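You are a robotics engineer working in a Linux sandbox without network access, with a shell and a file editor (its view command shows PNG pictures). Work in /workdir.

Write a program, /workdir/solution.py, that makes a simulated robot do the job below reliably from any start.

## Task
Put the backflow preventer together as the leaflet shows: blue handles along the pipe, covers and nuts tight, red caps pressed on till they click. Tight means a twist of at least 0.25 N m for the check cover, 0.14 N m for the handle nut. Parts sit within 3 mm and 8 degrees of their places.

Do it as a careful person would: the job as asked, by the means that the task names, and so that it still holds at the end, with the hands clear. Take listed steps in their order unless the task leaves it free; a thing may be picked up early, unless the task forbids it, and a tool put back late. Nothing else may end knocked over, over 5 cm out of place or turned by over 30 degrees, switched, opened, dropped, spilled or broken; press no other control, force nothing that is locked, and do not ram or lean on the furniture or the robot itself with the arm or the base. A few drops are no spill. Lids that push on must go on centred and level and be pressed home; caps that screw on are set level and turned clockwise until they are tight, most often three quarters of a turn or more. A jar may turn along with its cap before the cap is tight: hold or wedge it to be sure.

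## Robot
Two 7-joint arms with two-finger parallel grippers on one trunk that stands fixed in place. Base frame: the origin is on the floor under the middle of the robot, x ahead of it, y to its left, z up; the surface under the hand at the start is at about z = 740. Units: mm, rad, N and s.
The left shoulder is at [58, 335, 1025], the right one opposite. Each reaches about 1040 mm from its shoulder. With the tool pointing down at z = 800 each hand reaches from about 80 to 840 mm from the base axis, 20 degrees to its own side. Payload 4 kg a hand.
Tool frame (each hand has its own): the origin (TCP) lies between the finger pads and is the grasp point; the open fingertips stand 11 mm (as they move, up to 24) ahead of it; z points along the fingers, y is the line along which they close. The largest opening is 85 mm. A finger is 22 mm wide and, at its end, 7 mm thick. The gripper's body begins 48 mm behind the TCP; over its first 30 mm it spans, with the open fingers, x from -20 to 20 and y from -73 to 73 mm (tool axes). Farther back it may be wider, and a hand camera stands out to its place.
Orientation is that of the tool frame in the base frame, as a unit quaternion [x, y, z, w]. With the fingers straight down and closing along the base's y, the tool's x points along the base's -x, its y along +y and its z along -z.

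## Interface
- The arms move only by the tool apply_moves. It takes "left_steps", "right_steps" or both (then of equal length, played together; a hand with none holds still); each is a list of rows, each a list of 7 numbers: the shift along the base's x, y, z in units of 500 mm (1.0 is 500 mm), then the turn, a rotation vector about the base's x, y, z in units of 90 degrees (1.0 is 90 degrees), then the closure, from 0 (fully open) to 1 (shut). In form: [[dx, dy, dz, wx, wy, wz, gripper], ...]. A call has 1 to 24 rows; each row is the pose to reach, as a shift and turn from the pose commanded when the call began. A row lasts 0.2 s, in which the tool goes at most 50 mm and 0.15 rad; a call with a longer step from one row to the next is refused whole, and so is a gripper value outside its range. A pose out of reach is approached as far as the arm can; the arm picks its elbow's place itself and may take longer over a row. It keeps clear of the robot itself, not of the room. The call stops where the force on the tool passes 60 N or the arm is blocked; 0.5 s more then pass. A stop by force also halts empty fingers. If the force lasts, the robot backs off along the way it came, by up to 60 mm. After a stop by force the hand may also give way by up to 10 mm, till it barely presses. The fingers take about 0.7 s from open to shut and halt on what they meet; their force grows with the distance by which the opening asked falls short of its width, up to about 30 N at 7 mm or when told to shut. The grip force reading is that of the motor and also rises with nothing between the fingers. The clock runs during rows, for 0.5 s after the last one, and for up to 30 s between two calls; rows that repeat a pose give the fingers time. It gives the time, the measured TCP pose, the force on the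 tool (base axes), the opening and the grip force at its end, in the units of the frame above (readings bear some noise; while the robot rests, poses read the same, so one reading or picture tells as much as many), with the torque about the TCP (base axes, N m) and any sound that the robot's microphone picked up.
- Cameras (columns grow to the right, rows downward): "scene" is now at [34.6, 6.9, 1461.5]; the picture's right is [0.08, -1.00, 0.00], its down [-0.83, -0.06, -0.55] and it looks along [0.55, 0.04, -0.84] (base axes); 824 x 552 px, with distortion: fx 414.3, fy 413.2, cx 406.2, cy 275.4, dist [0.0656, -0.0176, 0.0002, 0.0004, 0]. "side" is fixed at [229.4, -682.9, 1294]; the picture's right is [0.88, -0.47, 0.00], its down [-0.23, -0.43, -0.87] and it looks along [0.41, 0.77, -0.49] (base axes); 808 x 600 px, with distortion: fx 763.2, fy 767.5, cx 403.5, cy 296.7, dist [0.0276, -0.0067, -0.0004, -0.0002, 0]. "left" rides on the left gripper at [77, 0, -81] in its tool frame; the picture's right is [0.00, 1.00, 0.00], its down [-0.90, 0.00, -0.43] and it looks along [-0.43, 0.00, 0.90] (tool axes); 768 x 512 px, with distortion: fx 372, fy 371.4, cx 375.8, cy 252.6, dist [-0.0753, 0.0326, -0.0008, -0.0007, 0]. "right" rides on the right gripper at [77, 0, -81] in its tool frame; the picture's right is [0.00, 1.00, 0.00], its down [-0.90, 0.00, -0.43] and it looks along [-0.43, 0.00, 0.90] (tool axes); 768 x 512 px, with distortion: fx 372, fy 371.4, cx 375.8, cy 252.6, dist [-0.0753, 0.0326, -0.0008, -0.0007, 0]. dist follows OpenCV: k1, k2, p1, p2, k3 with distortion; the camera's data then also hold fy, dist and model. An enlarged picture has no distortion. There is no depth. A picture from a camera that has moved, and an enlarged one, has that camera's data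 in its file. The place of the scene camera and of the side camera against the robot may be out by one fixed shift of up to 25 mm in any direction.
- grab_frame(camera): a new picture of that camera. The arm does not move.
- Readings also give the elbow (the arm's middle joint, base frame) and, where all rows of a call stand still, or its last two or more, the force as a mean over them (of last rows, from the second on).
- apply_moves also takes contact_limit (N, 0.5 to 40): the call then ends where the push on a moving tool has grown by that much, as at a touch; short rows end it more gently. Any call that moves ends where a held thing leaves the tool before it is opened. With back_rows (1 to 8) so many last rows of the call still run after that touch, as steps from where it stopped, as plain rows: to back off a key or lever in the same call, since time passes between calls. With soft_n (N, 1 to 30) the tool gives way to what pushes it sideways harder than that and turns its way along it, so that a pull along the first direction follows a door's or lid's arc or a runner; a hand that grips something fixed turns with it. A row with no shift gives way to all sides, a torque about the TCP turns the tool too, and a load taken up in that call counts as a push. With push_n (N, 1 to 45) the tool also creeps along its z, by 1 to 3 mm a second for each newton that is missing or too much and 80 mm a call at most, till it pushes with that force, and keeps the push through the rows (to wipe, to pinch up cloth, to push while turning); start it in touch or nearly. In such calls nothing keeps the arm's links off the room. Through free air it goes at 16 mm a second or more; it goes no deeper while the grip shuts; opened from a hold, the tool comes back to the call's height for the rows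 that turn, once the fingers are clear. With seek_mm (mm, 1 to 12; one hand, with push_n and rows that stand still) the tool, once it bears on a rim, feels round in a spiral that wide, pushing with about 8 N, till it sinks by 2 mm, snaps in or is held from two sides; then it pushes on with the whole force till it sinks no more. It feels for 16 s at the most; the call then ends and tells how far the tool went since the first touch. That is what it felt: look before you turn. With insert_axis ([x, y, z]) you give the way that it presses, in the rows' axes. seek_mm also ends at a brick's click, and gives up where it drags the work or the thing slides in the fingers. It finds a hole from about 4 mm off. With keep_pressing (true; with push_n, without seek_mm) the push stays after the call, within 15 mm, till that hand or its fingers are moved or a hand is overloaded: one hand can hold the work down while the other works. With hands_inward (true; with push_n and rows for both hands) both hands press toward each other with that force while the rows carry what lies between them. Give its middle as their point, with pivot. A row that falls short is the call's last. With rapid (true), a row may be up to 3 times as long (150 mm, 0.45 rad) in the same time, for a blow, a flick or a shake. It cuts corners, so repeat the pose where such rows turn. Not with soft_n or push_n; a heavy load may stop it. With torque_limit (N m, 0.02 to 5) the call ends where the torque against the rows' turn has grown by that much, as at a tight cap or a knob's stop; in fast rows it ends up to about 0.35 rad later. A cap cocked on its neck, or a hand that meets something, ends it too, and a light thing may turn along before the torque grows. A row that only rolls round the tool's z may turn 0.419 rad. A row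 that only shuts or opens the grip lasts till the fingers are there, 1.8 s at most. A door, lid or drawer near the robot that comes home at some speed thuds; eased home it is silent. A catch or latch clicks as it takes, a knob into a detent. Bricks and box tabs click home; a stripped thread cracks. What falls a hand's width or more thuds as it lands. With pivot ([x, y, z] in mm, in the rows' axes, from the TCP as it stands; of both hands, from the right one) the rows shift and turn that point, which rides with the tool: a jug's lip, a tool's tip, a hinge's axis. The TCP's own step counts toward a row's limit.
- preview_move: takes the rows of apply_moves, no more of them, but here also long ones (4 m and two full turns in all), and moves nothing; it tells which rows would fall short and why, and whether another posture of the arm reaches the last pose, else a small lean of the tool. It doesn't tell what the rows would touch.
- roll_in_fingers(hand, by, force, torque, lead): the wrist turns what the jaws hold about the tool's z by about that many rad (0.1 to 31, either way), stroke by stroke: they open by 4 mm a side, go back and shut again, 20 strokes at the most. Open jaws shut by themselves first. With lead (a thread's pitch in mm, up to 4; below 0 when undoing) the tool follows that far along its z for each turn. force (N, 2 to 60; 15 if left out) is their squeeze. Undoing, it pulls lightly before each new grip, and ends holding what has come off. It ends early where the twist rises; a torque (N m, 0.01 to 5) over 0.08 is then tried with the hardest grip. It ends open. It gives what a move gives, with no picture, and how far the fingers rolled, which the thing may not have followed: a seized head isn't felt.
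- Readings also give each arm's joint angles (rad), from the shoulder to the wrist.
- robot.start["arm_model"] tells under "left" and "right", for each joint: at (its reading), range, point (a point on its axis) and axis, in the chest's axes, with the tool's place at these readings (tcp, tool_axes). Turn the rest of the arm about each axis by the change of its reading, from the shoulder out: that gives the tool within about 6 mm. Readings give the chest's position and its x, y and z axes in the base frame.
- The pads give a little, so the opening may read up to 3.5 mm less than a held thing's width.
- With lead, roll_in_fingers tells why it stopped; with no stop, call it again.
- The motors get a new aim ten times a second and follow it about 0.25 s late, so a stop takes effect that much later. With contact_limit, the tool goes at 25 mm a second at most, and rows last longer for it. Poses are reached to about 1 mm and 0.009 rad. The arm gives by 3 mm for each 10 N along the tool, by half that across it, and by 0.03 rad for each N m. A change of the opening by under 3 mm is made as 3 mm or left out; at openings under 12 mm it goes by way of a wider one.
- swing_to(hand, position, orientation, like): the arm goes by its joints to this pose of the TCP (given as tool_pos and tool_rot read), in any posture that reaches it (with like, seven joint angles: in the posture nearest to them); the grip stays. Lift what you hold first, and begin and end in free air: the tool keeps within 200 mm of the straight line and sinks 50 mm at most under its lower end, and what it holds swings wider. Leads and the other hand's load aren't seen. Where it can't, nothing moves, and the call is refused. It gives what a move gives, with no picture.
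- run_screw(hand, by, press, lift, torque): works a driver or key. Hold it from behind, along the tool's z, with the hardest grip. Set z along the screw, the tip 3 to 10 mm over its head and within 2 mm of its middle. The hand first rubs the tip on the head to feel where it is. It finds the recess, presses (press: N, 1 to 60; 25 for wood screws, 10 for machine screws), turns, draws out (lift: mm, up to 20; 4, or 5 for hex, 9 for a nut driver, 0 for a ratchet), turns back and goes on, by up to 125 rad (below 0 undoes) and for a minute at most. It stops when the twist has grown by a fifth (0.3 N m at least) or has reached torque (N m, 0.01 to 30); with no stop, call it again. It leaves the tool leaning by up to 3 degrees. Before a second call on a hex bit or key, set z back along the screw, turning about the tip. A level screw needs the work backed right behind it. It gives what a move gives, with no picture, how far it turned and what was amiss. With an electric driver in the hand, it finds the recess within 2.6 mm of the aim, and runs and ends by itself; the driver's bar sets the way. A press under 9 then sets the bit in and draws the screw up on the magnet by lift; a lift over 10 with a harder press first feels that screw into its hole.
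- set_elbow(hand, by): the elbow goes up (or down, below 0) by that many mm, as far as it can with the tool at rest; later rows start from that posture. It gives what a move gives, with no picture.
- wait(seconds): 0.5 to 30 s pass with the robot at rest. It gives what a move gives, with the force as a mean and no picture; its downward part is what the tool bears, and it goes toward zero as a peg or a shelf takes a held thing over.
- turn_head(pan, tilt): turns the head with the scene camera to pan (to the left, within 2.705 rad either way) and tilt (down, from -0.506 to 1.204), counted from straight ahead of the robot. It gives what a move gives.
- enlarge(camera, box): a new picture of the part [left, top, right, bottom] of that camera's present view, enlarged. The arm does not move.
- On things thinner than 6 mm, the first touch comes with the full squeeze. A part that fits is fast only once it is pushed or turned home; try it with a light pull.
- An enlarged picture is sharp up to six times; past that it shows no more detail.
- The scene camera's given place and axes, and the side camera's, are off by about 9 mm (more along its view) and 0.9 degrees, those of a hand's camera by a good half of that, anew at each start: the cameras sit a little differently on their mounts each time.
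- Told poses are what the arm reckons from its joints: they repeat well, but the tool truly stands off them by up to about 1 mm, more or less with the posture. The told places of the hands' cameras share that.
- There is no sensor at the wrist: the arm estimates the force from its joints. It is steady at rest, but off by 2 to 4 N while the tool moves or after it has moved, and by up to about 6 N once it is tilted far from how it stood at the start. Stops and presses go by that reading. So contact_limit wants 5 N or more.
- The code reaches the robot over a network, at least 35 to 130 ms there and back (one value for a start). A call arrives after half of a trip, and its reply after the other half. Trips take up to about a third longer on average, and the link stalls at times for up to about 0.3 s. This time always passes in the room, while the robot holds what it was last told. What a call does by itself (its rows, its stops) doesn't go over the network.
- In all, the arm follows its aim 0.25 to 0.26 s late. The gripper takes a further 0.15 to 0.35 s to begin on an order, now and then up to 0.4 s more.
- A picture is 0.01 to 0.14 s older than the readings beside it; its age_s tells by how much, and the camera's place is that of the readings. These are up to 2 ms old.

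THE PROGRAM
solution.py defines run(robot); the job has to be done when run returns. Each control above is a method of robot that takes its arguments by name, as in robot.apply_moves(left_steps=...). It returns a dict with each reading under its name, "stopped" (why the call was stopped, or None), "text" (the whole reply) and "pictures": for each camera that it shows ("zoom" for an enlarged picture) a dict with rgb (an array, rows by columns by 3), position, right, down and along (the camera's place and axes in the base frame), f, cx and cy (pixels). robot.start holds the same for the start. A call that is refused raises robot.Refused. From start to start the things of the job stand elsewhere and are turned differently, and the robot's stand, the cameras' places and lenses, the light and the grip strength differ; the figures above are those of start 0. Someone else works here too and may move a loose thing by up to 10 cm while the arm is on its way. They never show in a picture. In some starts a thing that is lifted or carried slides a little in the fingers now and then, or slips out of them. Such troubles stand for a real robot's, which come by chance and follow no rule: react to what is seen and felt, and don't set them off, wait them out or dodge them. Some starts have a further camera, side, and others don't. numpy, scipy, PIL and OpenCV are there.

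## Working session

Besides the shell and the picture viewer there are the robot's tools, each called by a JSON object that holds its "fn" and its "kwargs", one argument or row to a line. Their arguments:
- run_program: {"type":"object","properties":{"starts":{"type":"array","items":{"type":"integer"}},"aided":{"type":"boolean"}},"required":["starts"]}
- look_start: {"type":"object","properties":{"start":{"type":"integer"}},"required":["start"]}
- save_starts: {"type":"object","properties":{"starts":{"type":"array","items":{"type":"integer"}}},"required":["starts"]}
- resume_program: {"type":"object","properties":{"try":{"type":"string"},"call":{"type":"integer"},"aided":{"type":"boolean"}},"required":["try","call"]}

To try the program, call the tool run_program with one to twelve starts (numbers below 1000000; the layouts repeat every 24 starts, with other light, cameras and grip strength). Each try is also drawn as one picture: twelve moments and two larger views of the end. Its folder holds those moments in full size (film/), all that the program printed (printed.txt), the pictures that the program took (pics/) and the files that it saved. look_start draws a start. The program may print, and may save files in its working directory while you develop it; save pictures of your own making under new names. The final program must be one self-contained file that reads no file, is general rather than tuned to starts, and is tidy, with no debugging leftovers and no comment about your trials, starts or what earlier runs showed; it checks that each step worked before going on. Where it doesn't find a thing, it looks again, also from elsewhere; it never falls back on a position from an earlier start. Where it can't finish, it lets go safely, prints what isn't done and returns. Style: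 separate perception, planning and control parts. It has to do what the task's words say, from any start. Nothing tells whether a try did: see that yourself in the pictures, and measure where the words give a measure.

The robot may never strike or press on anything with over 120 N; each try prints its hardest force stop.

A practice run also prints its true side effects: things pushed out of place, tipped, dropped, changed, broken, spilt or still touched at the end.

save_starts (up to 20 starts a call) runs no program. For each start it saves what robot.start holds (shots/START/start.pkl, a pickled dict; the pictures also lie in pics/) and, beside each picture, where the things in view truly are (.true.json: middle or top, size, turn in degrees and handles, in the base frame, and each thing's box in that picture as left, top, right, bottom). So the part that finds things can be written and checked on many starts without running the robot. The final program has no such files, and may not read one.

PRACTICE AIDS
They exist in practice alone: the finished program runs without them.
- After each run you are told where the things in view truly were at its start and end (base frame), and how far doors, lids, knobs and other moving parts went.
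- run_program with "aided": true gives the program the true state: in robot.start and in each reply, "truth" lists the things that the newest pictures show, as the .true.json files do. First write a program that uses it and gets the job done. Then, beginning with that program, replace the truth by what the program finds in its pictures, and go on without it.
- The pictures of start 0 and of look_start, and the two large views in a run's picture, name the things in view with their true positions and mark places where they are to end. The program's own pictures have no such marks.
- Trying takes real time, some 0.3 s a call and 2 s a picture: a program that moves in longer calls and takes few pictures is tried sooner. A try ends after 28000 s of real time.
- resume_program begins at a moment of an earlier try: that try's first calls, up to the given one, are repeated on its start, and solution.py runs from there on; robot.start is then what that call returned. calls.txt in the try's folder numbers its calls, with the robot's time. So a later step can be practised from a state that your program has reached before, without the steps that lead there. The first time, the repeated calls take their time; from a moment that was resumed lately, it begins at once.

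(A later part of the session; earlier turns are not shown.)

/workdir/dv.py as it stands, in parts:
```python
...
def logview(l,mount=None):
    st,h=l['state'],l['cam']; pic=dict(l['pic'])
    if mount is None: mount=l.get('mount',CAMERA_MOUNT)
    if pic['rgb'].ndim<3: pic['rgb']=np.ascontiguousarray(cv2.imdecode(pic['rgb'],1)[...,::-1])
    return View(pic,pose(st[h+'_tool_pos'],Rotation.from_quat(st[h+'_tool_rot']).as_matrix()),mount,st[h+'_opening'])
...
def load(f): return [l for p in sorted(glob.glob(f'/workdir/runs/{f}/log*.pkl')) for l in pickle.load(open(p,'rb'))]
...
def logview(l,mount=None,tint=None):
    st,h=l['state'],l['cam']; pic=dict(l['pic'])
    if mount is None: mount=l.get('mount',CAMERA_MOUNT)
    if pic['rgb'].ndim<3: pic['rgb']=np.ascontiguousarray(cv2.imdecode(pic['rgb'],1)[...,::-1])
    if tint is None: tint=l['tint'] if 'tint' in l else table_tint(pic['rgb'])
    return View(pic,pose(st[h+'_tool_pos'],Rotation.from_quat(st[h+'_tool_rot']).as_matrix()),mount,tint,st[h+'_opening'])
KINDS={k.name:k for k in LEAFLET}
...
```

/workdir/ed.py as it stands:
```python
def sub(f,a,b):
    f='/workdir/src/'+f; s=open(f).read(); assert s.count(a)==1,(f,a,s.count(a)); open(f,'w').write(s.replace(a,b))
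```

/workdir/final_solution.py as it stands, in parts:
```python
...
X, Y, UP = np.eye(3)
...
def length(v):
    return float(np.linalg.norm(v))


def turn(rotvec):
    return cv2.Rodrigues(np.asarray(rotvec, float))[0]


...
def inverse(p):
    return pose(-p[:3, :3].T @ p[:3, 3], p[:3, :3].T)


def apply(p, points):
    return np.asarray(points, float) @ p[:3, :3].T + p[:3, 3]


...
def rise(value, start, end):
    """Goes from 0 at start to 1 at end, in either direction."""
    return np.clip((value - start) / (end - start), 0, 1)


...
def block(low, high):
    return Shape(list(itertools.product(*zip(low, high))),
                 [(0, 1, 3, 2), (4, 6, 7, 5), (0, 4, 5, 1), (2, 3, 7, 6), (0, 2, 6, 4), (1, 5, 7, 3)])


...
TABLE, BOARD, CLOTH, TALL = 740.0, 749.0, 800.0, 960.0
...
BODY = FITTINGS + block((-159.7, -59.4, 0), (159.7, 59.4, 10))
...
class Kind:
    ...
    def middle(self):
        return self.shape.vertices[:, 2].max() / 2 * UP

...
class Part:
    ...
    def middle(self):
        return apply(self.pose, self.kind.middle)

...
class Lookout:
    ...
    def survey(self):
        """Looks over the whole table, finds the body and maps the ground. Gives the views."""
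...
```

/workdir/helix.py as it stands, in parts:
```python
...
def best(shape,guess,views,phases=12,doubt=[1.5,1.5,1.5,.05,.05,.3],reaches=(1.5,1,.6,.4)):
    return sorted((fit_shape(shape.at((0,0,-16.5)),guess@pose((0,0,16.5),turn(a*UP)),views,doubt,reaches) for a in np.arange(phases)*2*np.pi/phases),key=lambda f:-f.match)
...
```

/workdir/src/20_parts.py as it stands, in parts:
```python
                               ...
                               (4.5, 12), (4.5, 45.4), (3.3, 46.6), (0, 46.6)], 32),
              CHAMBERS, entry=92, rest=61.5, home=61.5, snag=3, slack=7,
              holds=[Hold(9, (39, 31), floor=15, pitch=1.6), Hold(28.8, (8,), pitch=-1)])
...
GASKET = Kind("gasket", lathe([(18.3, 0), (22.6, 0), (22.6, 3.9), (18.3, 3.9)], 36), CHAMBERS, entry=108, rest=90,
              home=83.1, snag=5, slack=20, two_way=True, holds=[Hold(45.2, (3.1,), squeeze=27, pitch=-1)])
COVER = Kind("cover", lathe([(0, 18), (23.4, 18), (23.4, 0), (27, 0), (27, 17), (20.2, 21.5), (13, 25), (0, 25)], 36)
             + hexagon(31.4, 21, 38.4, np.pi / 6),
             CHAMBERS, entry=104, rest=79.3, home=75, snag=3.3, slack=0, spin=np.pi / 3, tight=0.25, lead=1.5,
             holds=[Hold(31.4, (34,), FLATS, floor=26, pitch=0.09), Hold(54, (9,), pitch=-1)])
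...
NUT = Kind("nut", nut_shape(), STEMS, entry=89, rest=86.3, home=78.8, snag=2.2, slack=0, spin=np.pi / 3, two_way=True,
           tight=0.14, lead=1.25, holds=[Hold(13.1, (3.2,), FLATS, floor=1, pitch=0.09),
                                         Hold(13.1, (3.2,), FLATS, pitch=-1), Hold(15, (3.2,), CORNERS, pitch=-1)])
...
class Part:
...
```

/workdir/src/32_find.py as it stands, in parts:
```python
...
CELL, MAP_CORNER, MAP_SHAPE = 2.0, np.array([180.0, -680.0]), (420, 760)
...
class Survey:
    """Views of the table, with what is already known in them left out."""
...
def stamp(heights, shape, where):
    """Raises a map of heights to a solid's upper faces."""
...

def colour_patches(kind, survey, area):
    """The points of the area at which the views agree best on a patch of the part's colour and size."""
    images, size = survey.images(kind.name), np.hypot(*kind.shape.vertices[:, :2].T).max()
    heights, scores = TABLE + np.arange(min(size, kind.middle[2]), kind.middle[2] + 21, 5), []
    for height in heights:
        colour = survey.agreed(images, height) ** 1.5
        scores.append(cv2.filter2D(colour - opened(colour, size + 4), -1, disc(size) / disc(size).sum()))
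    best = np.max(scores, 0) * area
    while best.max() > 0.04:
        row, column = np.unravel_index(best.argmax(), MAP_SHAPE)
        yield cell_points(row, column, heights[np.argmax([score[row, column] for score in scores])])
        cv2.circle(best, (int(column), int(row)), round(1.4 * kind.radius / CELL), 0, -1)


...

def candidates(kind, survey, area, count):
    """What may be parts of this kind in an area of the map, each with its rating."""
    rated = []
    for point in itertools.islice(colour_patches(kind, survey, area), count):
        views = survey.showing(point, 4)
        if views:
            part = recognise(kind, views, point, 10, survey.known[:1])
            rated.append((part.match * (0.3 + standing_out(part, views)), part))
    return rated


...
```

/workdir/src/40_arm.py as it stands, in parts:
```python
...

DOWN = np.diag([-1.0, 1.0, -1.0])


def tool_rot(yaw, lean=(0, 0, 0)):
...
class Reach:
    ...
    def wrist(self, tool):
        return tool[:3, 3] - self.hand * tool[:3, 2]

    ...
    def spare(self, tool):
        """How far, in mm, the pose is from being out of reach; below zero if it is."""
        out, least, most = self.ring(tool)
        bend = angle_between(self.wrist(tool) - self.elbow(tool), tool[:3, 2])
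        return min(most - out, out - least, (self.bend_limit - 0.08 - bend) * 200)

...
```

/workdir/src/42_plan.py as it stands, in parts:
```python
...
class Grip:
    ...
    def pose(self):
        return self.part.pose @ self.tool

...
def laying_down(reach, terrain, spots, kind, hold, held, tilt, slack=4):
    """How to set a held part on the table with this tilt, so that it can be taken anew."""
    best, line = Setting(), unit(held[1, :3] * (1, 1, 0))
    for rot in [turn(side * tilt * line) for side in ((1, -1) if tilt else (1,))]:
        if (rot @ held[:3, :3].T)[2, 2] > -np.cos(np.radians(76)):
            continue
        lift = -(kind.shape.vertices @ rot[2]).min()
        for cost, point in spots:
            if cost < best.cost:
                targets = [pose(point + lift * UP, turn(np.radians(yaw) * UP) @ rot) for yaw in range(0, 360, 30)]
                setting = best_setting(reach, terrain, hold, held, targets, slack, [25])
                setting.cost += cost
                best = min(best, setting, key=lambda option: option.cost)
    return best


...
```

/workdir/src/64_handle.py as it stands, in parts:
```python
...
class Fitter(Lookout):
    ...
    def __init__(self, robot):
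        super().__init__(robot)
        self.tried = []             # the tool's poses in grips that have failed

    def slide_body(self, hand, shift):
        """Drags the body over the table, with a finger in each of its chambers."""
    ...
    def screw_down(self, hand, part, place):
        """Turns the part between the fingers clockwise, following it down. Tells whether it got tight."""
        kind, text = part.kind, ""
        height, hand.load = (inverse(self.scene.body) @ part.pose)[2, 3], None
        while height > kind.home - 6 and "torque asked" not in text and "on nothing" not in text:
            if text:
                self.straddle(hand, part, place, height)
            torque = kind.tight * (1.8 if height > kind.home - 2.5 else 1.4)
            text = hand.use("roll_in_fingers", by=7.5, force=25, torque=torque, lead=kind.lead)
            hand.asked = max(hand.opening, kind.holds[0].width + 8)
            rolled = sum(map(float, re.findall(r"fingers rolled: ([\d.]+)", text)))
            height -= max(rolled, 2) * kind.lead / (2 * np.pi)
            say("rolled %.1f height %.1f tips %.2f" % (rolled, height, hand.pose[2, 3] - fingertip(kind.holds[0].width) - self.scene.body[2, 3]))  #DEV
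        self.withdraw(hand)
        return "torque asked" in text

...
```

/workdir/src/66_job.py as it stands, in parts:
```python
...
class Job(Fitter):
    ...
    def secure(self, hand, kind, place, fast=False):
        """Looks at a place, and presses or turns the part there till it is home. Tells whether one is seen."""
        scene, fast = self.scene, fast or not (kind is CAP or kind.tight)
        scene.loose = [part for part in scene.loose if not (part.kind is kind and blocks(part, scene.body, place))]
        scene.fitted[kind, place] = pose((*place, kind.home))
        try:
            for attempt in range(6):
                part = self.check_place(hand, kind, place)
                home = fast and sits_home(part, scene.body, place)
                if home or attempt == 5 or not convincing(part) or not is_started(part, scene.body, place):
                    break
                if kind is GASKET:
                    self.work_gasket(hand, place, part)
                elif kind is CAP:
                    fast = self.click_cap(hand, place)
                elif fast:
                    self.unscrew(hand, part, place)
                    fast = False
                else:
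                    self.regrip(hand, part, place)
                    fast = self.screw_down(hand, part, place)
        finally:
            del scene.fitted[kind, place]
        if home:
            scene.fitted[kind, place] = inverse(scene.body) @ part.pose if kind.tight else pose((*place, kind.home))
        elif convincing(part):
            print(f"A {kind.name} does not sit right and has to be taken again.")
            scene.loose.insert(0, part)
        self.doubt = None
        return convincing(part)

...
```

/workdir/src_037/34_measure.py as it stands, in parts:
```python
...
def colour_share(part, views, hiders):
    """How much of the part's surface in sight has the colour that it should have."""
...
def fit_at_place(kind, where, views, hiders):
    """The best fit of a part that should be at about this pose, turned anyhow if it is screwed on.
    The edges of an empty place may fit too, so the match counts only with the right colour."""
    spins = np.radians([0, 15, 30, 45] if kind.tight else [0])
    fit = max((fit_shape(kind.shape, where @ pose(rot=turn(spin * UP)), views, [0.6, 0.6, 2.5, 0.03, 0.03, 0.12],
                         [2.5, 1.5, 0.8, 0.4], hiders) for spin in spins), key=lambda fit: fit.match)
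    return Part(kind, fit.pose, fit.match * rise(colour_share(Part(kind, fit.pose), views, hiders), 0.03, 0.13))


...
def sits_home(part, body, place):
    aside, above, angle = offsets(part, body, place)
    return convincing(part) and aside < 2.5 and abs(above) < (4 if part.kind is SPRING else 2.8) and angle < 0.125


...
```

```bash
cd /workdir; grep -n "=====" runs/038_start122/say.txt | tail -12; awk '/===== nut/{f=1} f' runs/038_start122/say.txt | grep -E "roll_|rolled|at place|SETBACK|=====|lowered" | cut -c1-520 | head -70
```

```text
942:===== handle left (-128, 0) [616. 569. 761.] 1877.1 real 2288
990:===== handle left (-128, 0) [641. 446. 764.] 1970.2 real 2379
1009:===== handle left (-128, 0) [420.  37. 750.] 2009.1 real 2417
1034:===== handle right (128, 0) [ 734. -116.  754.] 2041.0 real 2463
1076:===== handle right (128, 0) [689. -70. 756.] 2129.7 real 2547
1102:===== nut right (128, 0) [ 679. -198.  762.] 2166.9 real 2595
1150:===== nut left (-128, 0) [679. 566. 773.] 2260.3 real 2684
1217:===== nut left (128, 0) [756. 519. 760.] 2922.4 real 4489
1243:===== nut left (128, 0) [531.  58. 749.] 2975.7 real 4541
1264:===== nut left (128, 0) [421.  40. 748.] 3024.7 real 4584
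1351:===== nut left (128, 0) [423. 222. 823.] 3617.6 real 6475
1444:===== nut left (128, 0) [423. 222. 823.] 4200.9 real 8231
===== nut right (128, 0) [ 679. -198.  762.] 2166.9 real 2595
SETBACK nut Missing the nut is not in the hand
  at place nut [ 0.03 -0.17 -1.24] tilt 0.6 yaw 30 match 0.07 no
  at place nut [-3.4  -8.35  2.45] tilt 71.2 yaw -173 match 0.32 no
===== nut left (-128, 0) [679. 566. 773.] 2260.3 real 2684
lowered short 0.25 [ 0.18 -0.06]
  .1197 2331.4 roll_ hand=left by=7.5 force=25 torque=0.25 lead=1.25 [649.3, 103.1, 852.2] F[1.2, 0.1, 0.3] T-0.03 o21.2/0.1 e1264 q[-0.5, 0.4, 1.2, 1.1] fingers rolled: 7.505 strokes: 4
rolled 7.5 height 84.8 tips 86.85
  .1199 2366.2 roll_ hand=left by=7.5 force=25 torque=0.25 lead=1.25 [650.1, 103.0, 847.7] F[0.7, 0.7, -0.5] T-0.05 o21.2/0.0 e1250 q[-0.6, 0.5, 1.3, 2.3] fingers rolled: 7.505 strokes: 4
rolled 7.5 height 83.3 tips 82.35
  .1201 2410.0 roll_ hand=left by=7.5 force=25 torque=0.25 lead=1.25 [649.6, 102.3, 845.1] F[0.4, 1.0, 1.0] T0.08 o21.2/0.0 e1267 q[-0.2, 0.1, 1.2, 0.5] fingers rolled: 7.505 strokes: 4
rolled 7.5 height 81.8 tips 79.75
  .1203 2445.4 roll_ hand=left by=7.5 force=25 torque=0.25 lead=1.25 [649.4, 102.9, 844.6] F[1.6, -1.0, 0.3] T-0.03 o21.2/0.1 e1259 q[-0.4, 0.4, 1.2, 1.6] fingers rolled: 7.505 strokes: 4
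rolled 7.5 height 80.3 tips 79.25
  .1205 2479.6 roll_ hand=left by=7.5 force=25 torque=0.25 lead=1.25 [649.5, 102.6, 846.5] F[1.0, 0.1, 1.3] T0.02 o21.2/0.1 e1245 q[-0.7, 0.6, 1.3, 2.7] fingers rolled: 7.505 strokes: 3
rolled 7.5 height 78.8 tips 81.15
  .1207 2548.7 roll_ hand=left by=7.5 force=25 torque=0.25 lead=1.25 [649.4, 102.9, 845.6] F[0.7, -0.9, 0.2] T0.14 o21.2/0.0 e1271 q[0.2, -0.1, 1.2, -0.7] fingers rolled: 5.166 strokes: 9
rolled 5.2 height 77.8 tips 80.25
  .1209 2605.5 roll_ hand=left by=7.5 force=25 torque=0.25 lead=1.25 [649.9, 103.0, 846.0] F[1.5, 0.4, -1.1] T0.06 o20.8/0.1 e1245 q[-0.7, 0.6, 1.3, 2.6] fingers rolled: 7.505 strokes: 9
rolled 7.5 height 76.3 tips 80.65
  .1211 2678.2 roll_ hand=left by=7.5 force=25 torque=0.25 lead=1.25 [649.4, 102.1, 850.0] F[1.6, -0.1, 0.1] T-0.08 o7.2/27.5 e1266 q[0.3, -0.3, 1.2, -1.5] fingers rolled: 5.568 strokes: 6 stopped: the grip shut on nothing
rolled 5.6 height 75.2 tips 84.65
  at place nut [0.11 0.1  0.22] tilt 0.9 yaw 18 match 0.82 HOME
  .1219 2747.7 roll_ hand=left by=7.5 force=25 torque=0.25 lead=1.25 [649.5, 102.9, 846.0] F[1.0, -1.3, 0.8] T0.1 o21.2/0.1 e1272 q[0.1, -0.1, 1.2, -0.7] fingers rolled: 7.069 strokes: 10
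rolled 7.1 height 78.6 tips 81.67
  .1221 2809.0 roll_ hand=left by=7.5 force=25 torque=0.25 lead=1.25 [649.2, 102.7, 845.8] F[1.8, -1.1, 0.1] T-0.05 o21.2/0.1 e1270 q[0.1, -0.1, 1.2, -0.6] fingers rolled: 6.056 strokes: 9
rolled 6.1 height 77.4 tips 81.47
  .1223 2887.9 roll_ hand=left by=7.5 force=25 torque=0.25 lead=1.25 [649.5, 102.4, 845.5] F[1.5, 1.3, 0.8] T-0.04 o20.4/0.1 e1269 q[0.1, -0.1, 1.2, -0.6] fingers rolled: 6.056 strokes: 12
rolled 6.1 height 76.2 tips 81.17
  .1225 2918.9 roll_ hand=left by=7.5 force=25 torque=0.2 lead=1.25 [649.5, 102.1, 845.1] F[1.7, 0.9, 0.8] T-0.06 o21.2/0.0 e1270 q[-0.2, 0.2, 1.2, 0.6] fingers rolled: 0.995 strokes: 5 stopped: the twist at the wrist rose to the torque asked for
rolled 1.0 height 75.8 tips 80.77
  at place nut [ 0.07 -0.25  1.14] tilt 0.6 yaw 13 match 0.75 HOME
===== nut left (128, 0) [756. 519. 760.] 2922.4 real 4489
SETBACK nut Missing the nut is not where it was seen
===== nut left (128, 0) [531.  58. 749.] 2975.7 real 4541
===== nut left (128, 0) [421.  40. 748.] 3024.7 real 4584
lowered short 0.35 [0.05 0.08]
  .1302 3086.6 roll_ hand=left by=7.5 force=25 torque=0.25 lead=1.25 [422.5, 222.2, 850.5] F[0.8, 1.1, 0.9] T-0.1 o21.2/0.0 e1376 q[-0.8, 0.6, 0.8, 0.5] fingers rolled: 7.505 strokes: 4
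rolled 7.5 height 84.8 tips 85.66
  .1304 3121.4 roll_ hand=left by=7.5 force=25 torque=0.25 lead=1.25 [422.7, 221.8, 846.6] F[0.5, 1.1, 1.6] T-0.06 o21.2/0.0 e1361 q[-0.9, 0.7, 0.8, 1.7] fingers rolled: 7.505 strokes: 4
rolled 7.5 height 83.3 tips 81.76
  .1306 3156.2 roll_ hand=left by=7.5 force=25 torque=0.25 lead=1.25 [423.1, 221.9, 846.0] F[1.1, -0.4, 1.3] T-0.06 o21.2/0.0 e1329 q[-1.1, 0.9, 1.0, 2.7] fingers rolled: 7.505 strokes: 4
rolled 7.5 height 81.8 tips 81.16
  .1308 3200.6 roll_ hand=left by=7.5 force=25 torque=0.25 lead=1.25 [422.9, 221.7, 844.0] F[1.9, 0.9, -1.3] T0.0 o21.2/0.1 e1388 q[-0.6, 0.5, 0.7, 1.2] fingers rolled: 7.505 strokes: 4
rolled 7.5 height 80.3 tips 79.16
  .1310 3235.4 roll_ hand=left by=7.5 force=25 torque=0.25 lead=1.25 [423.1, 221.8, 845.0] F[1.0, 0.4, 0.0] T-0.14 o21.2/0.0 e1359 q[-0.9, 0.7, 0.8, 2.2] fingers rolled: 7.505 strokes: 4
rolled 7.5 height 78.8 tips 80.16
  .1312 3314.2 roll_ hand=left by=7.5 force=25 torque=0.25 lead=1.25 [424.0, 222.2, 849.9] F[0.9, 1.6, 0.0] T-0.21 o7.2/27.5 e1399 q[-0.3, 0.2, 0.7, -0.8] fingers rolled: 5.655 strokes: 8 stopped: the grip shut on nothing
rolled 5.7 height 77.7 tips 85.06
  at place nut [0.1  0.11 0.48] tilt 1.0 yaw 38 match 0.82 HOME
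  .1320 3377.9 roll_ hand=left by=7.5 force=25 torque=0.25 lead=1.25 [423.3, 222.5, 850.2] F[1.0, -0.1, 0.6] T-0.1 o7.5/27.9 e1403 q[0.0, -0.0, 0.7, -1.2] fingers rolled: 5.934 strokes: 7 stopped: the grip shut on nothing
rolled 5.9 height 77.9 tips 85.17
  at place nut [-0.11 -0.37  0.5 ] tilt 0.8 yaw 27 match 0.85 HOME
  .1328 3442.3 roll_ hand=left by=7.5 force=25 torque=0.25 lead=1.25 [423.4, 222.4, 849.6] F[0.7, 0.1, -0.2] T0.19 o7.5/27.6 e1400 q[-0.3, 0.2, 0.7, -1.2] fingers rolled: 5.76 strokes: 7 stopped: the grip shut on nothing
rolled 5.8 height 78.6 tips 85.01
  at place nut [ 0.06 -0.14  0.82] tilt 0.6 yaw 24 match 0.80 HOME
  .1336 3498.3 roll_ hand=left by=7.5 force=25 torque=0.25 lead=1.25 [423.4, 222.0, 850.1] F[1.0, 0.9, 0.3] T0.14 o7.5/28.1 e1342 q[-1.1, 0.8, 0.9, 1.7] fingers rolled: 4.014 strokes: 7 stopped: the grip shut on nothing
rolled 4.0 height 78.8 tips 85.50
  at place nut [-0.03 -0.29  1.04] tilt 0.6 yaw 23 match 0.78 HOME
  .1344 3552.9 roll_ hand=left by=7.5 force=25 torque=0.25 lead=1.25 [422.2, 222.9, 849.9] F[0.4, -0.2, -0.2] T0.18 o7.5/27.8 e1395 q[-0.5, 0.3, 0.7, 0.3] fingers rolled: 5.585 strokes: 4 stopped: the grip shut on nothing
rolled 5.6 height 78.5 tips 85.12
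  at place nut [0.13 0.29 0.57] tilt 0.5 yaw 22 match 0.74 HOME
  .1352 3614.3 roll_ hand=left by=7.5 force=25 torque=0.25 lead=1.25 [423.8, 222.9, 850.1] F[2.1, 0.8, 0.3] T-0.16 o7.2/28.5 e1404 q[-0.0, -0.0, 0.7, -1.1] fingers rolled: 4.538 strokes: 7 stopped: the grip shut on nothing
rolled 4.5 height 78.6 tips 85.50
  at place nut [-0.1   0.17  0.55] tilt 0.5 yaw 20 match 0.83 HOME
===== nut left (128, 0) [423. 222. 823.] 3617.6 real 6475
SETBACK nut Missing the nut is not in the hand
  at place nut [0.08 0.3  1.16] tilt 0.6 yaw 21 match 0.83 HOME
  at place nut [0.09 0.29 1.24] tilt 0.0 yaw -159 match 0.81 HOME
  .1402 3728.4 roll_ hand=left by=7.5 force=25 torque=0.25 lead=1.25 [422.7, 221.6, 850.0] F[3.8, -0.7, 1.9] T0.08 o7.2/27.4 e1404 q[0.1, -0.1, 0.7, -1.5] fingers rolled: 6.458 strokes: 4 stopped: the grip shut on nothing
```

```bash
cd /workdir; for r in runs/031_* runs/038_* runs/026_start{67,48,56}; do echo $r; grep -A1 -E "roll_.*lead=1.25" $r/say.txt | grep -v "^--" | paste - - | sed -E 's/.*hand=(\w+).*torque=([0-9.]+).*T(-?[0-9.]+) o([0-9.]+)\/([0-9.]+).*rolled: ([0-9.]+) strokes: ([0-9]+) ?(stopped: the (\w+))?.*height ([0-9.]+) tips ([0-9.]+)/\1 q\2 r\6 s\7 \9/' | awk '{printf "%s|", substr($1,1,1) " " $3 " " $4 " " $5 " " ($2=="q0.25"?"":$2)} END{print ""}' | sed 's/r7.505 s4  //g; s/r7.505 s3  //g' | cut -c1-700; done
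```

```text
runs/031_start70
r |r |r |r |r |r r0.192 s2 twist |l |l |l |l |l |l r0.192 s2 twist |
runs/031_start73
r |r |r r7.505 s8  |r r7.505 s6  |r r6.021 s4 twist |l |l |l |l |l |l r0.384 s2 twist |
runs/031_start76
r |r |r |r |r |r r7.505 s7  |r r2.897 s8 twist |l |l |l |l |l |l r0.192 s2 twist |
runs/031_start79
l |l |l |l r7.505 s5  |l r6.004 s5 twist |r |r |r r7.505 s6  |r |r r5.585 s6 twist |
runs/031_start83
r |r |r |r |r |r r0.192 s2 twist |l |l |l |l r3.578 s4  |l |l r2.461 s3 twist |
runs/031_start86
l |l |l r7.505 s7  |l |l r5.358 s5  |l r0.733 s2 twist |r |r |r r4.451 s6  |r |r |r r0.716 s2 twist |
runs/031_start88
r |r |r |r |r |r r0.192 s2 twist |r |r |r |r |r |r r0.209 s2 twist |
runs/031_start90
r |r |r |r |r |r r0.192 s2 twist |l |l |l |l |l |l r0.209 s2 twist |
runs/038_start122
l |l |l |l |l |l r5.166 s9  |l r7.505 s9  |l r5.568 s6 grip |l r7.069 s10  |l r6.056 s9  |l r6.056 s12  |l r0.995 s5 twist q0.2|l |l |l |l |l |l r5.655 s8 grip |l r5.934 s7 grip |l r5.76 s7 grip |l r4.014 s7 grip |l r5.585 s4 grip |l r4.538 s7 grip |l r6.458 s4 grip |l r3.927 s11  |l r4.573 s5 grip |l r5.707 s10  |l r4.538 s7 grip |l r7.505 s6  |l r7.505 s5  |l r5.934 s3 grip |l r3.316 s6 grip |l r5.445 s10 grip |l r7.505 s8  |l r5.236 s3 grip |l r3.002 s6 twist |
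runs/038_start126
r |r |r |r |r |r r0.209 s2 twist |l |l |l |l |l |l r0.209 s2 twist |
runs/038_start137
r |r |r |r |r |r r0.192 s2 twist |l |l |l |l |l |l r0.192 s2 twist |
runs/038_start141
l |l |l |l r7.505 s7  |l r6.493 s5 twist |r |r |r |r |r |r r0.209 s2 twist |
runs/026_start67
r |r |r |r |r |r r0.209 s2 twist |l |l |l |l |l |l r0.192 s2 twist |
runs/026_start48
r |r |r |r |r |r r2.653 s6 twist |l |l |l |l |l |l r0.192 s2 twist |
runs/026_start56
r |r |r |r |r |r r7.505 s7  |r r1.134 s4 twist |l |l |l |l |l |l r7.505 s6  |l r4.346 s7 twist |
```

```bash
cd /workdir; cat runs/038_start122/printed.txt | tail -30; ls runs/038_start122 | head -30; awk '/===== nut left \(128, 0\) \[423. 222. 823.\] 4200/{f=1} f' runs/038_start122/say.txt | grep -E "roll_|rolled|at place|SETBACK|=====|lowered" | cut -c1-420 | head -20
```

```text
Setback at the caps: the cap is not in the hand
Setback at the caps: stopped in row 12 (left hand): the held thing left the tool; the commanded pose is now the measured one
Setback at the seats: the seat is not in the hand
Setback at the poppets: the poppet is not in the hand
Setback at the poppets: a pose was out of reach
While clearing the left hand: a pose was out of reach
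Setback at the poppets: a hand still holds a part
Setback at the springs: the spring is not in the hand
Setback at the springs: the spring does not go in
Setback at the gaskets: the gasket is not in the hand
Setback at the covers: the cover is not in the hand
Setback at the handles: the handle is not in the hand
Setback at the handles: stopped in row 4 (right hand): the held thing left the tool; the commanded pose is now the measured one
Setback at the nuts: the nut is not in the hand
Setback at the nuts: the nut is not where it was seen
A nut does not sit right and has to be taken again.
Setback at the nuts: the nut is not in the hand
A nut does not sit right and has to be taken again.
Setback at the nuts: the nut is not in the hand
The backflow preventer is put together.
calls.txt
film
film.png
log00.pkl
log01.pkl
log02.pkl
log03.pkl
log04.pkl
log05.pkl
log06.pkl
log07.pkl
log08.pkl
pics
printed.txt
say.txt
solution.py
===== nut left (128, 0) [423. 222. 823.] 4200.9 real 8231
SETBACK nut Missing the nut is not in the hand
  at place nut [0.01 0.19 1.3 ] tilt 0.5 yaw 14 match 0.80 HOME
  at place nut [0.02 0.15 1.4 ] tilt 0.0 yaw -106 match 0.80 HOME
  .1492 4341.6 roll_ hand=left by=7.5 force=25 torque=0.25 lead=1.25 [422.8, 221.4, 850.0] F[1.8, 0.8, 1.8] T0.19 o7.2/27.8 e1387 q[-0.7, 0.5, 0.8, 0.5] fingers rolled: 5.445 strokes: 10 stopped: the grip shut on nothing
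rolled 5.4 height 78.1 tips 84.89
  at place nut [ 0.29 -0.42  0.72] tilt 0.4 yaw 13 match 0.75 HOME
  .1500 4403.6 roll_ hand=left by=7.5 force=25 torque=0.25 lead=1.25 [423.1, 224.2, 850.4] F[1.5, -0.8, 0.2] T0.06 o21.2/0.0 e1385 q[-0.7, 0.5, 0.8, 1.3] fingers rolled: 7.505 strokes: 8
rolled 7.5 height 78.3 tips 85.57
  .1502 4441.6 roll_ hand=left by=7.5 force=25 torque=0.25 lead=1.25 [422.9, 221.9, 850.0] F[1.8, -0.4, 0.5] T-0.12 o7.5/27.2 e1398 q[-0.4, 0.3, 0.7, 0.5] fingers rolled: 5.236 strokes: 3 stopped: the grip shut on nothing
rolled 5.2 height 77.3 tips 85.17
  at place nut [0.11 0.13 0.43] tilt 0.6 yaw 12 match 0.77 HOME
  .1510 4485.0 roll_ hand=left by=7.5 force=25 torque=0.25 lead=1.25 [422.7, 222.2, 845.0] F[0.3, 0.8, 0.2] T-0.05 o20.4/0.0 e1327 q[-1.2, 0.9, 1.0, 2.8] fingers rolled: 3.002 strokes: 6 stopped: the twist at the wrist rose to the torque asked for
rolled 3.0 height 78.9 tips 80.38
  at place nut [-0.17 -0.17  1.19] tilt 0.4 yaw 12 match 0.81 HOME
```

```bash
cd /workdir; cp -r src src_038; cat > e1.py <<'EOF'
from ed import sub
sub('34_measure.py', '''    return Part(kind, fit.pose, fit.match * rise(colour_share(Part(kind, fit.pose), views, hiders), 0.03, 0.13))
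''', '''    share, enough = colour_share(Part(kind, fit.pose), views, hiders), 0.4 if kind in (GASKET, COVER, NUT) else 0.18
    return Part(kind, fit.pose, fit.match * rise(share, enough / 2, enough))
''')
sub('20_parts.py', 'entry=92, rest=61.5, home=61.5, snag=3, slack=7,', 'entry=92, rest=61.5, home=61.5, snag=7, slack=7,')
sub('40_arm.py', '''        return min(most - out, out - least, (self.bend_limit - 0.08 - bend) * 200)''',
 '''        return min(most - out, out - least, (self.bend_limit - 0.08 - bend) * 200, length(self.wrist(tool)[:2]) - TRUNK)''')
sub('40_arm.py', '''DOWN = np.diag([-1.0, 1.0, -1.0])
''', '''DOWN = np.diag([-1.0, 1.0, -1.0])
TRUNK = 260.0                       # a wrist keeps this far from the robot's middle
''')
sub('42_plan.py', '''    """How to set a held part on the table with this tilt, so that it can be taken anew."""
''', '''    """How to set a held part on the table with this tilt, so that it can be taken anew.
    One that is to lie is laid crosswise, where a hand can take it with its camera on either side."""
''')
sub('42_plan.py', '''        for cost, point in spots:
            if cost < best.cost:
                targets = [pose(point + lift * UP, turn(np.radians(yaw) * UP) @ rot) for yaw in range(0, 360, 30)]
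                setting''', '''        rots = [turn(np.radians(yaw) * UP) @ rot for yaw in range(0, 360, 30)]
        for cost, point in spots:
            if cost < best.cost:
                targets = [pose(point + lift * UP, rot) for rot in rots if tilt < np.pi / 2 or abs(rot[0, 2]) < 0.45]
                setting''')
sub('64_handle.py', '''        self.tried = []             # the tool's poses in grips that have failed
''', '''        self.tried = []             # the tool's poses in grips that have failed
        self.slips = []             # the kind and place of a screwed part, for each time the fingers slipped round it
''')
sub('64_handle.py', '''        """Turns the part between the fingers clockwise, following it down. Tells whether it got tight."""
''', '''        """Turns the part between the fingers clockwise, following it down. Tells whether it got tight.
        Well more than the twist needed is asked for, and less of a margin where the fingers can't give that."""
''')
sub('64_handle.py', '''            torque = kind.tight * (1.8 if height > kind.home - 2.5 else 1.4)
''', '''            torque = kind.tight * max(1.8 - 0.3 * self.slips.count((kind, place)), 1.25)
''')
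sub('64_handle.py', '''            height -= max(rolled, 2) * kind.lead / (2 * np.pi)
''', '''            height -= max(rolled, 2) * kind.lead / (2 * np.pi)
            if height < kind.home + (1 if rolled < 7.4 else -2):
                self.slips.append((kind, place))
''')
sub('66_job.py', '''                home = fast and sits_home(part, scene.body, place)
''', '''                home = (fast or attempt == 5) and sits_home(part, scene.body, place)
''')
sub('66_job.py', '''        if home:
            scene.fitted''', '''        if home and not fast:
            print(f"A {kind.name} sits at its place, but may not be tight.")
        if home:
            scene.fitted''')
EOF
python3 e1.py; grep -h "would meet" runs/038_*/say.txt | cut -c1-330 | head; cat dv.py; cat t_inv.py | head -50
```

```text
  .493 879.2  left_st=8 [290.9, -34.2, 859.2] F[2.4, 1.7, -2.5] T-0.3 o28.3/26.5 e1173 q[-0.9, 1.8, 2.0, -3.1] left hand out of reach, approached as far as the arm can: row 1 (row 1: the arm would meet the robot's body; short by 31.0 mm and 0.017 rad)
  .495 881.3  left_st=10 [290.3, -40.4, 944.6] F[1.4, 1.1, -0.4] T0.09 o28.3/26.4 e1313 q[-0.8, 1.7, 1.8, -2.9] left hand out of reach, approached as far as the arm can: row 1 (row 1: the arm would meet the robot's body; short by 16.0 mm and 0.0 rad)
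  .356 646.8  left_st=4 [308.9, 9.1, 794.1] F[-0.5, 1.7, -0.2] T-0.13 o36.0/33.9 e1329 q[0.3, 1.8, 0.5, 3.1] left hand out of reach, approached as far as the arm can: row 1 (row 1: the arm would meet the robot's body; short by 41.0 mm and 0.0 rad)
  .373 655.8  left_st=6 [433.3, 183.5, 786.7] F[-0.3, 0.0, -2.2] T0.08 o44.7/0.1 e1140 q[0.9, 1.2, 0.1, -3.0] left hand out of reach, approached as far as the arm can: row 3 (row 3: the arm would meet the robot's body; short by 6.0 mm and 0.0 rad)
  .375 658.0  left_st=6 [433.3, 183.5, 786.7] F[-0.4, 0.0, -2.3] T0.09 o52.8/0.0 e1140 q[0.9, 1.2, 0.1, -3.0] left hand out of reach, approached as far as the arm can: row 1 (row 1: the arm would meet the robot's body; short by 7.0 mm and 0.0 rad)
  .376 658.8  left_st=5 [433.0, 184.4, 788.5] F[-0.2, -0.4, -2.0] T0.16 o52.8/0.0 e1141 q[1.0, 1.2, 0.1, -3.0] left hand out of reach, approached as far as the arm can: row 1 (row 1: the arm would meet the robot's body; short by 33.0 mm and 0.0 rad)
  .1388 2664.1  right_s=11 [286.8, -51.4, 938.1] F[-1.6, -1.2, -4.0] T0.2 o53.7/37.4 e1364 q[-0.3, -1.8, -1.4, 0.1] right hand out of reach, approached as far as the arm can: row 2 (row 2: the arm would meet the robot's body; short by 15.0 mm and 0.0 rad)
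"""development helpers (new core)"""
import pickle, sys, glob, json, time, os
os.environ['OPENBLAS_NUM_THREADS']='1'
import numpy as np, cv2
from mont import mont
for f in sorted(glob.glob('/workdir/src/[1-9]*.py')): exec(compile(open(f).read(),f,'exec'))
np.set_printoptions(precision=2, suppress=True, linewidth=170)
def logview(l,mount=None):
    st,h=l['state'],l['cam']; pic=dict(l['pic'])
    if mount is None: mount=l.get('mount',CAMERA_MOUNT)
    if pic['rgb'].ndim<3: pic['rgb']=np.ascontiguousarray(cv2.imdecode(pic['rgb'],1)[...,::-1])
    return View(pic,pose(st[h+'_tool_pos'],Rotation.from_quat(st[h+'_tool_rot']).as_matrix()),mount,st[h+'_opening'])
def draw(view,items,scale=1,spacing=5,crop=False):
    im=cv2.resize(view.rgb[...,::-1],None,fx=scale,fy=scale,interpolation=cv2.INTER_CUBIC)
    for k,(shape,T) in enumerate(items):
        e,s=shape.outline(apply(inverse(T),view.pose[:3,3]),spacing/view.focal[0]/scale)
        P=apply(T,shape.on_edges(e,s)[0]); P=P[apply(inverse(view.pose),P)[:,2]>5]
        for u in (view.project(P)+.5)*scale-.5:
            if abs(u).max()<5000: cv2.circle(im,tuple(int(round(v*16)) for v in u),10,[(0,255,0),(255,0,255),(0,255,255),(255,255,0)][k%4],-1,cv2.LINE_AA,4)
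    if crop:
        c=view.project(apply(items[0][1],items[0][0].vertices))*scale; lo,hi=c.min(0),c.max(0); m=(lo+hi)/2; r=max((hi-lo)[1],(hi-lo)[0]/1.5)*.58*crop
        im=cv2.warpAffine(im,np.array([[1,0,-m[0]+1.5*r],[0,1,-m[1]+r]])*(150/r),(450,300),flags=cv2.INTER_CUBIC)
    return im
def load(f): return [l for p in sorted(glob.glob(f'/workdir/runs/{f}/log*.pkl')) for l in pickle.load(open(p,'rb'))]
_tint={}
def logview(l,mount=None,tint=None):
    st,h=l['state'],l['cam']; pic=dict(l['pic'])
    if mount is None: mount=l.get('mount',CAMERA_MOUNT)
    if pic['rgb'].ndim<3: pic['rgb']=np.ascontiguousarray(cv2.imdecode(pic['rgb'],1)[...,::-1])
    if tint is None: tint=l['tint'] if 'tint' in l else table_tint(pic['rgb'])
    return View(pic,pose(st[h+'_tool_pos'],Rotation.from_quat(st[h+'_tool_rot']).as_matrix()),mount,tint,st[h+'_opening'])
KINDS={k.name:k for k in LEAFLET}
def mapim(m,lo=0,hi=1): return cv2.cvtColor(np.uint8(255*rise(np.float32(m),lo,hi))[::-1,::-1],cv2.COLOR_GRAY2BGR)
from dv import *
import truth as T
def surveys(run):
    L=load(run); mounts={h:[l for l in L if l['cam']==h][-1]['mount'] for h in ('left','right')}; out=[]
    for k,l in enumerate(L):
        for f in l.get('fits',[]):
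            if 'ground' in f: out.append(([logview(m,mounts[m['cam']]) for m in L[k-11:k+1]],f['body']))
    return out
def world(run,k):
    V,B=surveys(run)[k]; S=Survey(V,[(BODY,B)]); return V,B,Survey(V,[(BODY,B)]),map_ground(S,B)
if __name__=='__main__':
  for a in sys.argv[1:]:
   s=int(a.split('start')[1])
   for j in range(len(surveys(a))):
    V,B,S,g=world(a,j); t0=time.time()
    P=find_parts(S,g,{k:len(k.places) for k in LEAFLET},[]); out=[]
    for k in LEAFLET:
        th=[t for t in T.things(s) if t['name'].endswith(k.name)]; o=k.name[:4]; hit=0
        for r in [p for p in P if p.kind is k]:
            t=min(th,key=lambda t:length(r.middle-t['centre'])); d=length(r.middle-t['centre']); hit+=d<12; tl=np.degrees(r.tilt)
            o+=' %.2f'%r.rating+(('[d%.0f]'%d if d>5 else '') if d<12 else '(%d,%d t%d)'%(*r.middle[:2],tl) if k is not CAP else '')
        e=find_parts.extra[k]
        out.append(o+(' MISS' if hit<len(th) else '')+(' >%.2f'%e[0].rating if e else ''))
    print(s,j,' | '.join(out),round(time.time()-t0),'s',flush=True)
```

```bash
cd /workdir; cat > e1.py <<'EOF'
from ed import sub
sub('64_handle.py', '''            if height < kind.home + (1 if rolled < 7.4 else -2):
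''', '''            if "torque asked" not in text and height < kind.home + (1 if rolled < 7.4 else -2):
''')
sub('32_find.py', '''def colour_patches(kind, survey, area):
    """The points of the area at which the views agree best on a patch of the part's colour and size."""
    images, size = survey.images(kind.name), np.hypot(*kind.shape.vertices[:, :2].T).max()
    heights, scores = TABLE + np.arange(min(size, kind.middle[2]), kind.middle[2] + 21, 5), []
''', '''def colour_patches(kind, survey, area, floors):
    """The points of the area at which the views agree best on a patch of the part's colour and size.
    floors are the lowest and highest that it may stand on."""
    images, size = survey.images(kind.name), np.hypot(*kind.shape.vertices[:, :2].T).max()
    heights, scores = np.arange(floors[0] + min(size, kind.middle[2]), floors[1] + kind.middle[2], 5), []
''')
sub('32_find.py', '''def candidates(kind, survey, area, count):
    """What may be parts of this kind in an area of the map, each with its rating."""
    rated = []
    for point in itertools.islice(colour_patches(kind, survey, area), count):
''', '''def candidates(kind, survey, area, count, floors=(TABLE, TABLE + 21)):
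    """What may be parts of this kind in an area of the map, each with its rating."""
    rated = []
    for point in itertools.islice(colour_patches(kind, survey, area, floors), count):
''')
EOF
python3 e1.py; cat > t_top.py <<'EOF'
from dv import *
import t_inv
def stock_states(run):
    L=load(run); out=[]
    say=open(f'runs/{run}/say.txt').read().split('\n')
    mounts={h:[l for l in L if l['cam']==h][-1]['mount'] for h in ('left','right')}
    fitted={}; last=None
    for k,l in enumerate(L):
        for f in l.get('fits',[]):
            if f.get('what')=='body': last=f['pose']
            if f.get('what')=='place' and last is not None:
                kind=KINDS[f['kind']]; p=Part(kind,f['pose'],1.0)
                for pl in kind.places:
                    if sits_home(p,last,pl): fitted[kind,pl]=inverse(last)@p.pose if kind.tight else pose((*pl,kind.home))
            if 'ground' in f:
                from collections import Counter
                c=Counter(n for n,_ in f['loose'])
                yield k,[logview(m,mounts[m['cam']]) for m in L[k-11:k+1]],f['body'],dict(fitted),[m['tag'] for m in L[:k] if m['tag'] in KINDS][-1:]
for run in sys.argv[1:]:
    for k,V,B,fitted,tag in stock_states(run):
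        if not tag: continue
        kind=KINDS[tag[0]]
        asm=[(BODY,B)]+[(key[0].shape,B@w) for key,w in fitted.items()]
        area=np.zeros(MAP_SHAPE,np.float32); stamp(area,block((-166,-66,0),(166,66,1)),B)
        t0=time.time()
        S=Survey(V,[(key[0].shape,B@w) for key,w in fitted.items() if key[0] is kind]); S.known=[]
        r=candidates(kind,S,area>0,5,(TABLE+40,TABLE+95))
        print(run,k,kind.name,' '.join('%.2f%s t%.0f'%(a,apply(inverse(B),p.middle).round(),np.degrees(p.tilt)) for a,p in sorted(r,key=lambda x:-x[0])[:3]),round(time.time()-t0),flush=True)
EOF
(timeout 550 python3 t_top.py 038_start141 038_start137 > tmp/top1.txt 2>&1 &) ; timeout 550 python3 t_top.py 038_start126 038_start122; cat tmp/top1.txt
```

```text
038_start126 67 cap  1
038_start126 122 seat 0.23[77. -3. 66.] t95 0.17[-80.  -1.  60.] t88 0.13[ 8.  8. 96.] t105 2
038_start126 170 poppet 0.15[125.   6.  47.] t161 0.15[-117.    7.   45.] t152 0.13[-128.   -8.   48.] t169 2
038_start126 275 spring 0.27[95. -3. 47.] t21 0.24[35. -3. 86.] t93 0.24[ 62. -31.  57.] t77 1
038_start126 377 cover 0.21[-6. -4. 61.] t78 0.18[68. -8. 57.] t93 0.16[ 70.  43. 119.] t84 2
038_start126 416 handle  1
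038_start126 450 nut 0.44[91. -1. 59.] t61 0.33[ 60. -31.  61.] t84 0.32[-92.   5.  56.] t66 2
038_start126 465 nut 0.35[87. -1. 65.] t70 0.33[ 60. -26.  57.] t91 0.27[-91.  -4.  60.] t47 1
038_start126 480 nut 0.32[ 2. 14. 96.] t91 0.27[87. 10. 60.] t13 0.24[32. 31. 54.] t86 1
038_start126 497 nut 0.47[91. -1. 58.] t61 0.32[ 58. -32.  59.] t58 0.27[-87.  -4.  59.] t81 2
038_start126 523 nut 0.38[88. -1. 58.] t85 0.30[ 59. -26.  55.] t86 0.26[-93.   4.  53.] t92 1
038_start122 67 cap 0.23[-26. -62.  87.] t90 0.18[-42. -52.  38.] t26 0.16[-72.  -6. 104.] t60 1
038_start122 87 cap  1
038_start122 135 seat 0.21[-10. -64. 110.] t76 0.18[-82.  -4.  59.] t116 0.16[-65.  -9.  95.] t112 1
038_start122 174 poppet 0.18[127.  -6.  49.] t168 0.15[-116.   -5.   57.] t139 0.15[-127.    4.   48.] t163 1
038_start122 194 poppet 0.17[125.  -4.  46.] t167 0.16[-127.   -6.   47.] t161 0.09[-122.   26.  121.] t123 1
038_start122 227 spring 0.31[-89.  -4.  53.] t36 0.27[-18. -36.  47.] t18 0.26[-44. -31.  66.] t69 1
038_start122 288 gasket 0.12[ 27. -29.  31.] t60 0.12[-53. -41.  29.] t89 0.12[-118.  -21.   31.] t92 2
038_start122 330 cover 0.21[ 42. -70. 114.] t86 0.17[-128.    9.   55.] t115 0.17[-3. -7. 49.] t105 2
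038_start122 367 handle  1
038_start122 399 handle  1
038_start122 427 nut 0.40[-89.  -2.  59.] t75 0.35[-87.   1.  60.] t64 0.31[-62. -25.  61.] t89 2
038_start122 455 nut 0.32[-88.   2.  66.] t62 0.32[90.  5. 52.] t85 0.29[91.  0. 56.] t85 1
038_start122 493 nut 0.36[-88.   2.  59.] t60 0.36[-88.   2.  60.] t60 0.27[89.  8. 56.] t90 1
038_start122 520 nut 0.34[-87.   1.  60.] t64 0.32[88.  8. 57.] t81 0.32[-88.   1.  60.] t64 1
038_start141 60 cap  1
038_start141 110 seat 0.57[ 86. -19.  72.] t70 0.25[82.  3. 55.] t88 0.18[-78.  -1.  63.] t84 2
038_start141 136 seat 0.69[ 86. -19.  71.] t68 0.17[101.  -6.  46.] t116 0.17[-76.   3.  56.] t97 2
038_start141 151 seat 0.63[ 86. -18.  72.] t63 0.25[79.  0. 52.] t124 0.24[-31. -28. 108.] t0 1
038_start141 163 seat 0.56[ 87. -19.  72.] t70 0.19[-73.  -5.  55.] t110 0.19[ 91. -37.  96.] t53 1
038_start141 178 seat 0.68[ 87. -19.  71.] t68 0.20[-75.   0.  49.] t70 0.16[100.  -2.  51.] t117 2
038_start141 193 seat 0.64[ 86. -18.  72.] t68 0.24[-30. -28. 109.] t0 0.22[81.  2. 52.] t84 1
038_start141 205 seat 0.53[ 86. -19.  72.] t69 0.22[81.  2. 56.] t89 0.19[-75.  -0.  47.] t74 1
038_start141 220 seat 0.69[ 87. -18.  71.] t68 0.19[-78.   8.  67.] t87 0.17[97. -4. 47.] t79 2
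038_start141 235 seat 0.65[ 86. -18.  72.] t68 0.24[78.  1. 51.] t125 0.23[-30. -28. 108.] t0 1
038_start141 250 seat 0.56[ 87. -19.  71.] t70 0.19[-75.   0.  47.] t73 0.19[ 93. -37.  98.] t56 1
038_start141 265 seat 0.69[ 87. -19.  71.] t68 0.22[ 21. -48.  43.] t97 0.19[99. -4. 55.] t114 2
038_start141 280 seat 0.62[ 86. -18.  72.] t68 0.26[-30. -27. 108.] t7 0.21[79.  1. 57.] t85 1
038_start141 295 seat 0.50[ 87. -19.  71.] t70 0.18[-78.  -1.  62.] t86 0.18[ 89. -39.  96.] t57 1
038_start141 310 seat 0.70[ 87. -19.  70.] t69 0.20[ 95. -41. 115.] t76 0.19[-75.   0.  49.] t71 2
038_start141 328 poppet 0.20[130.  -3.  47.] t162 0.17[-64.  61.  63.] t0 0.16[-128.   -2.   65.] t8 2
038_start141 367 spring 0.30[ 27. -52.  68.] t78 0.29[-88.   2.  66.] t62 0.29[ 20. -25.  43.] t90 1
038_start141 414 spring 0.28[-89.  -3.  50.] t42 0.23[ 81. -22.  90.] t48 0.23[87. -3. 66.] t88 1
038_start141 469 gasket 0.14[-32. -38.  48.] t61 0.13[126. -36.  44.] t60 0.12[ 60. -28.  30.] t94 2
038_start141 521 cover 0.28[ 50. -38. 103.] t89 0.15[46.  2. 58.] t164 0.15[  3. -11.  49.] t90 2
038_start141 548 cover 0.20[  0. -11.  56.] t102 0.16[-67.  -8.  49.] t59 0.15[-127.    7.   50.] t81 2
038_start141 581 handle 0.17[119. -80.  39.] t63 1
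038_start141 619 nut 0.32[-87.   6.  58.] t76 0.28[-85.   7.  55.] t99 0.25[ 10. -28.  42.] t59 2
```

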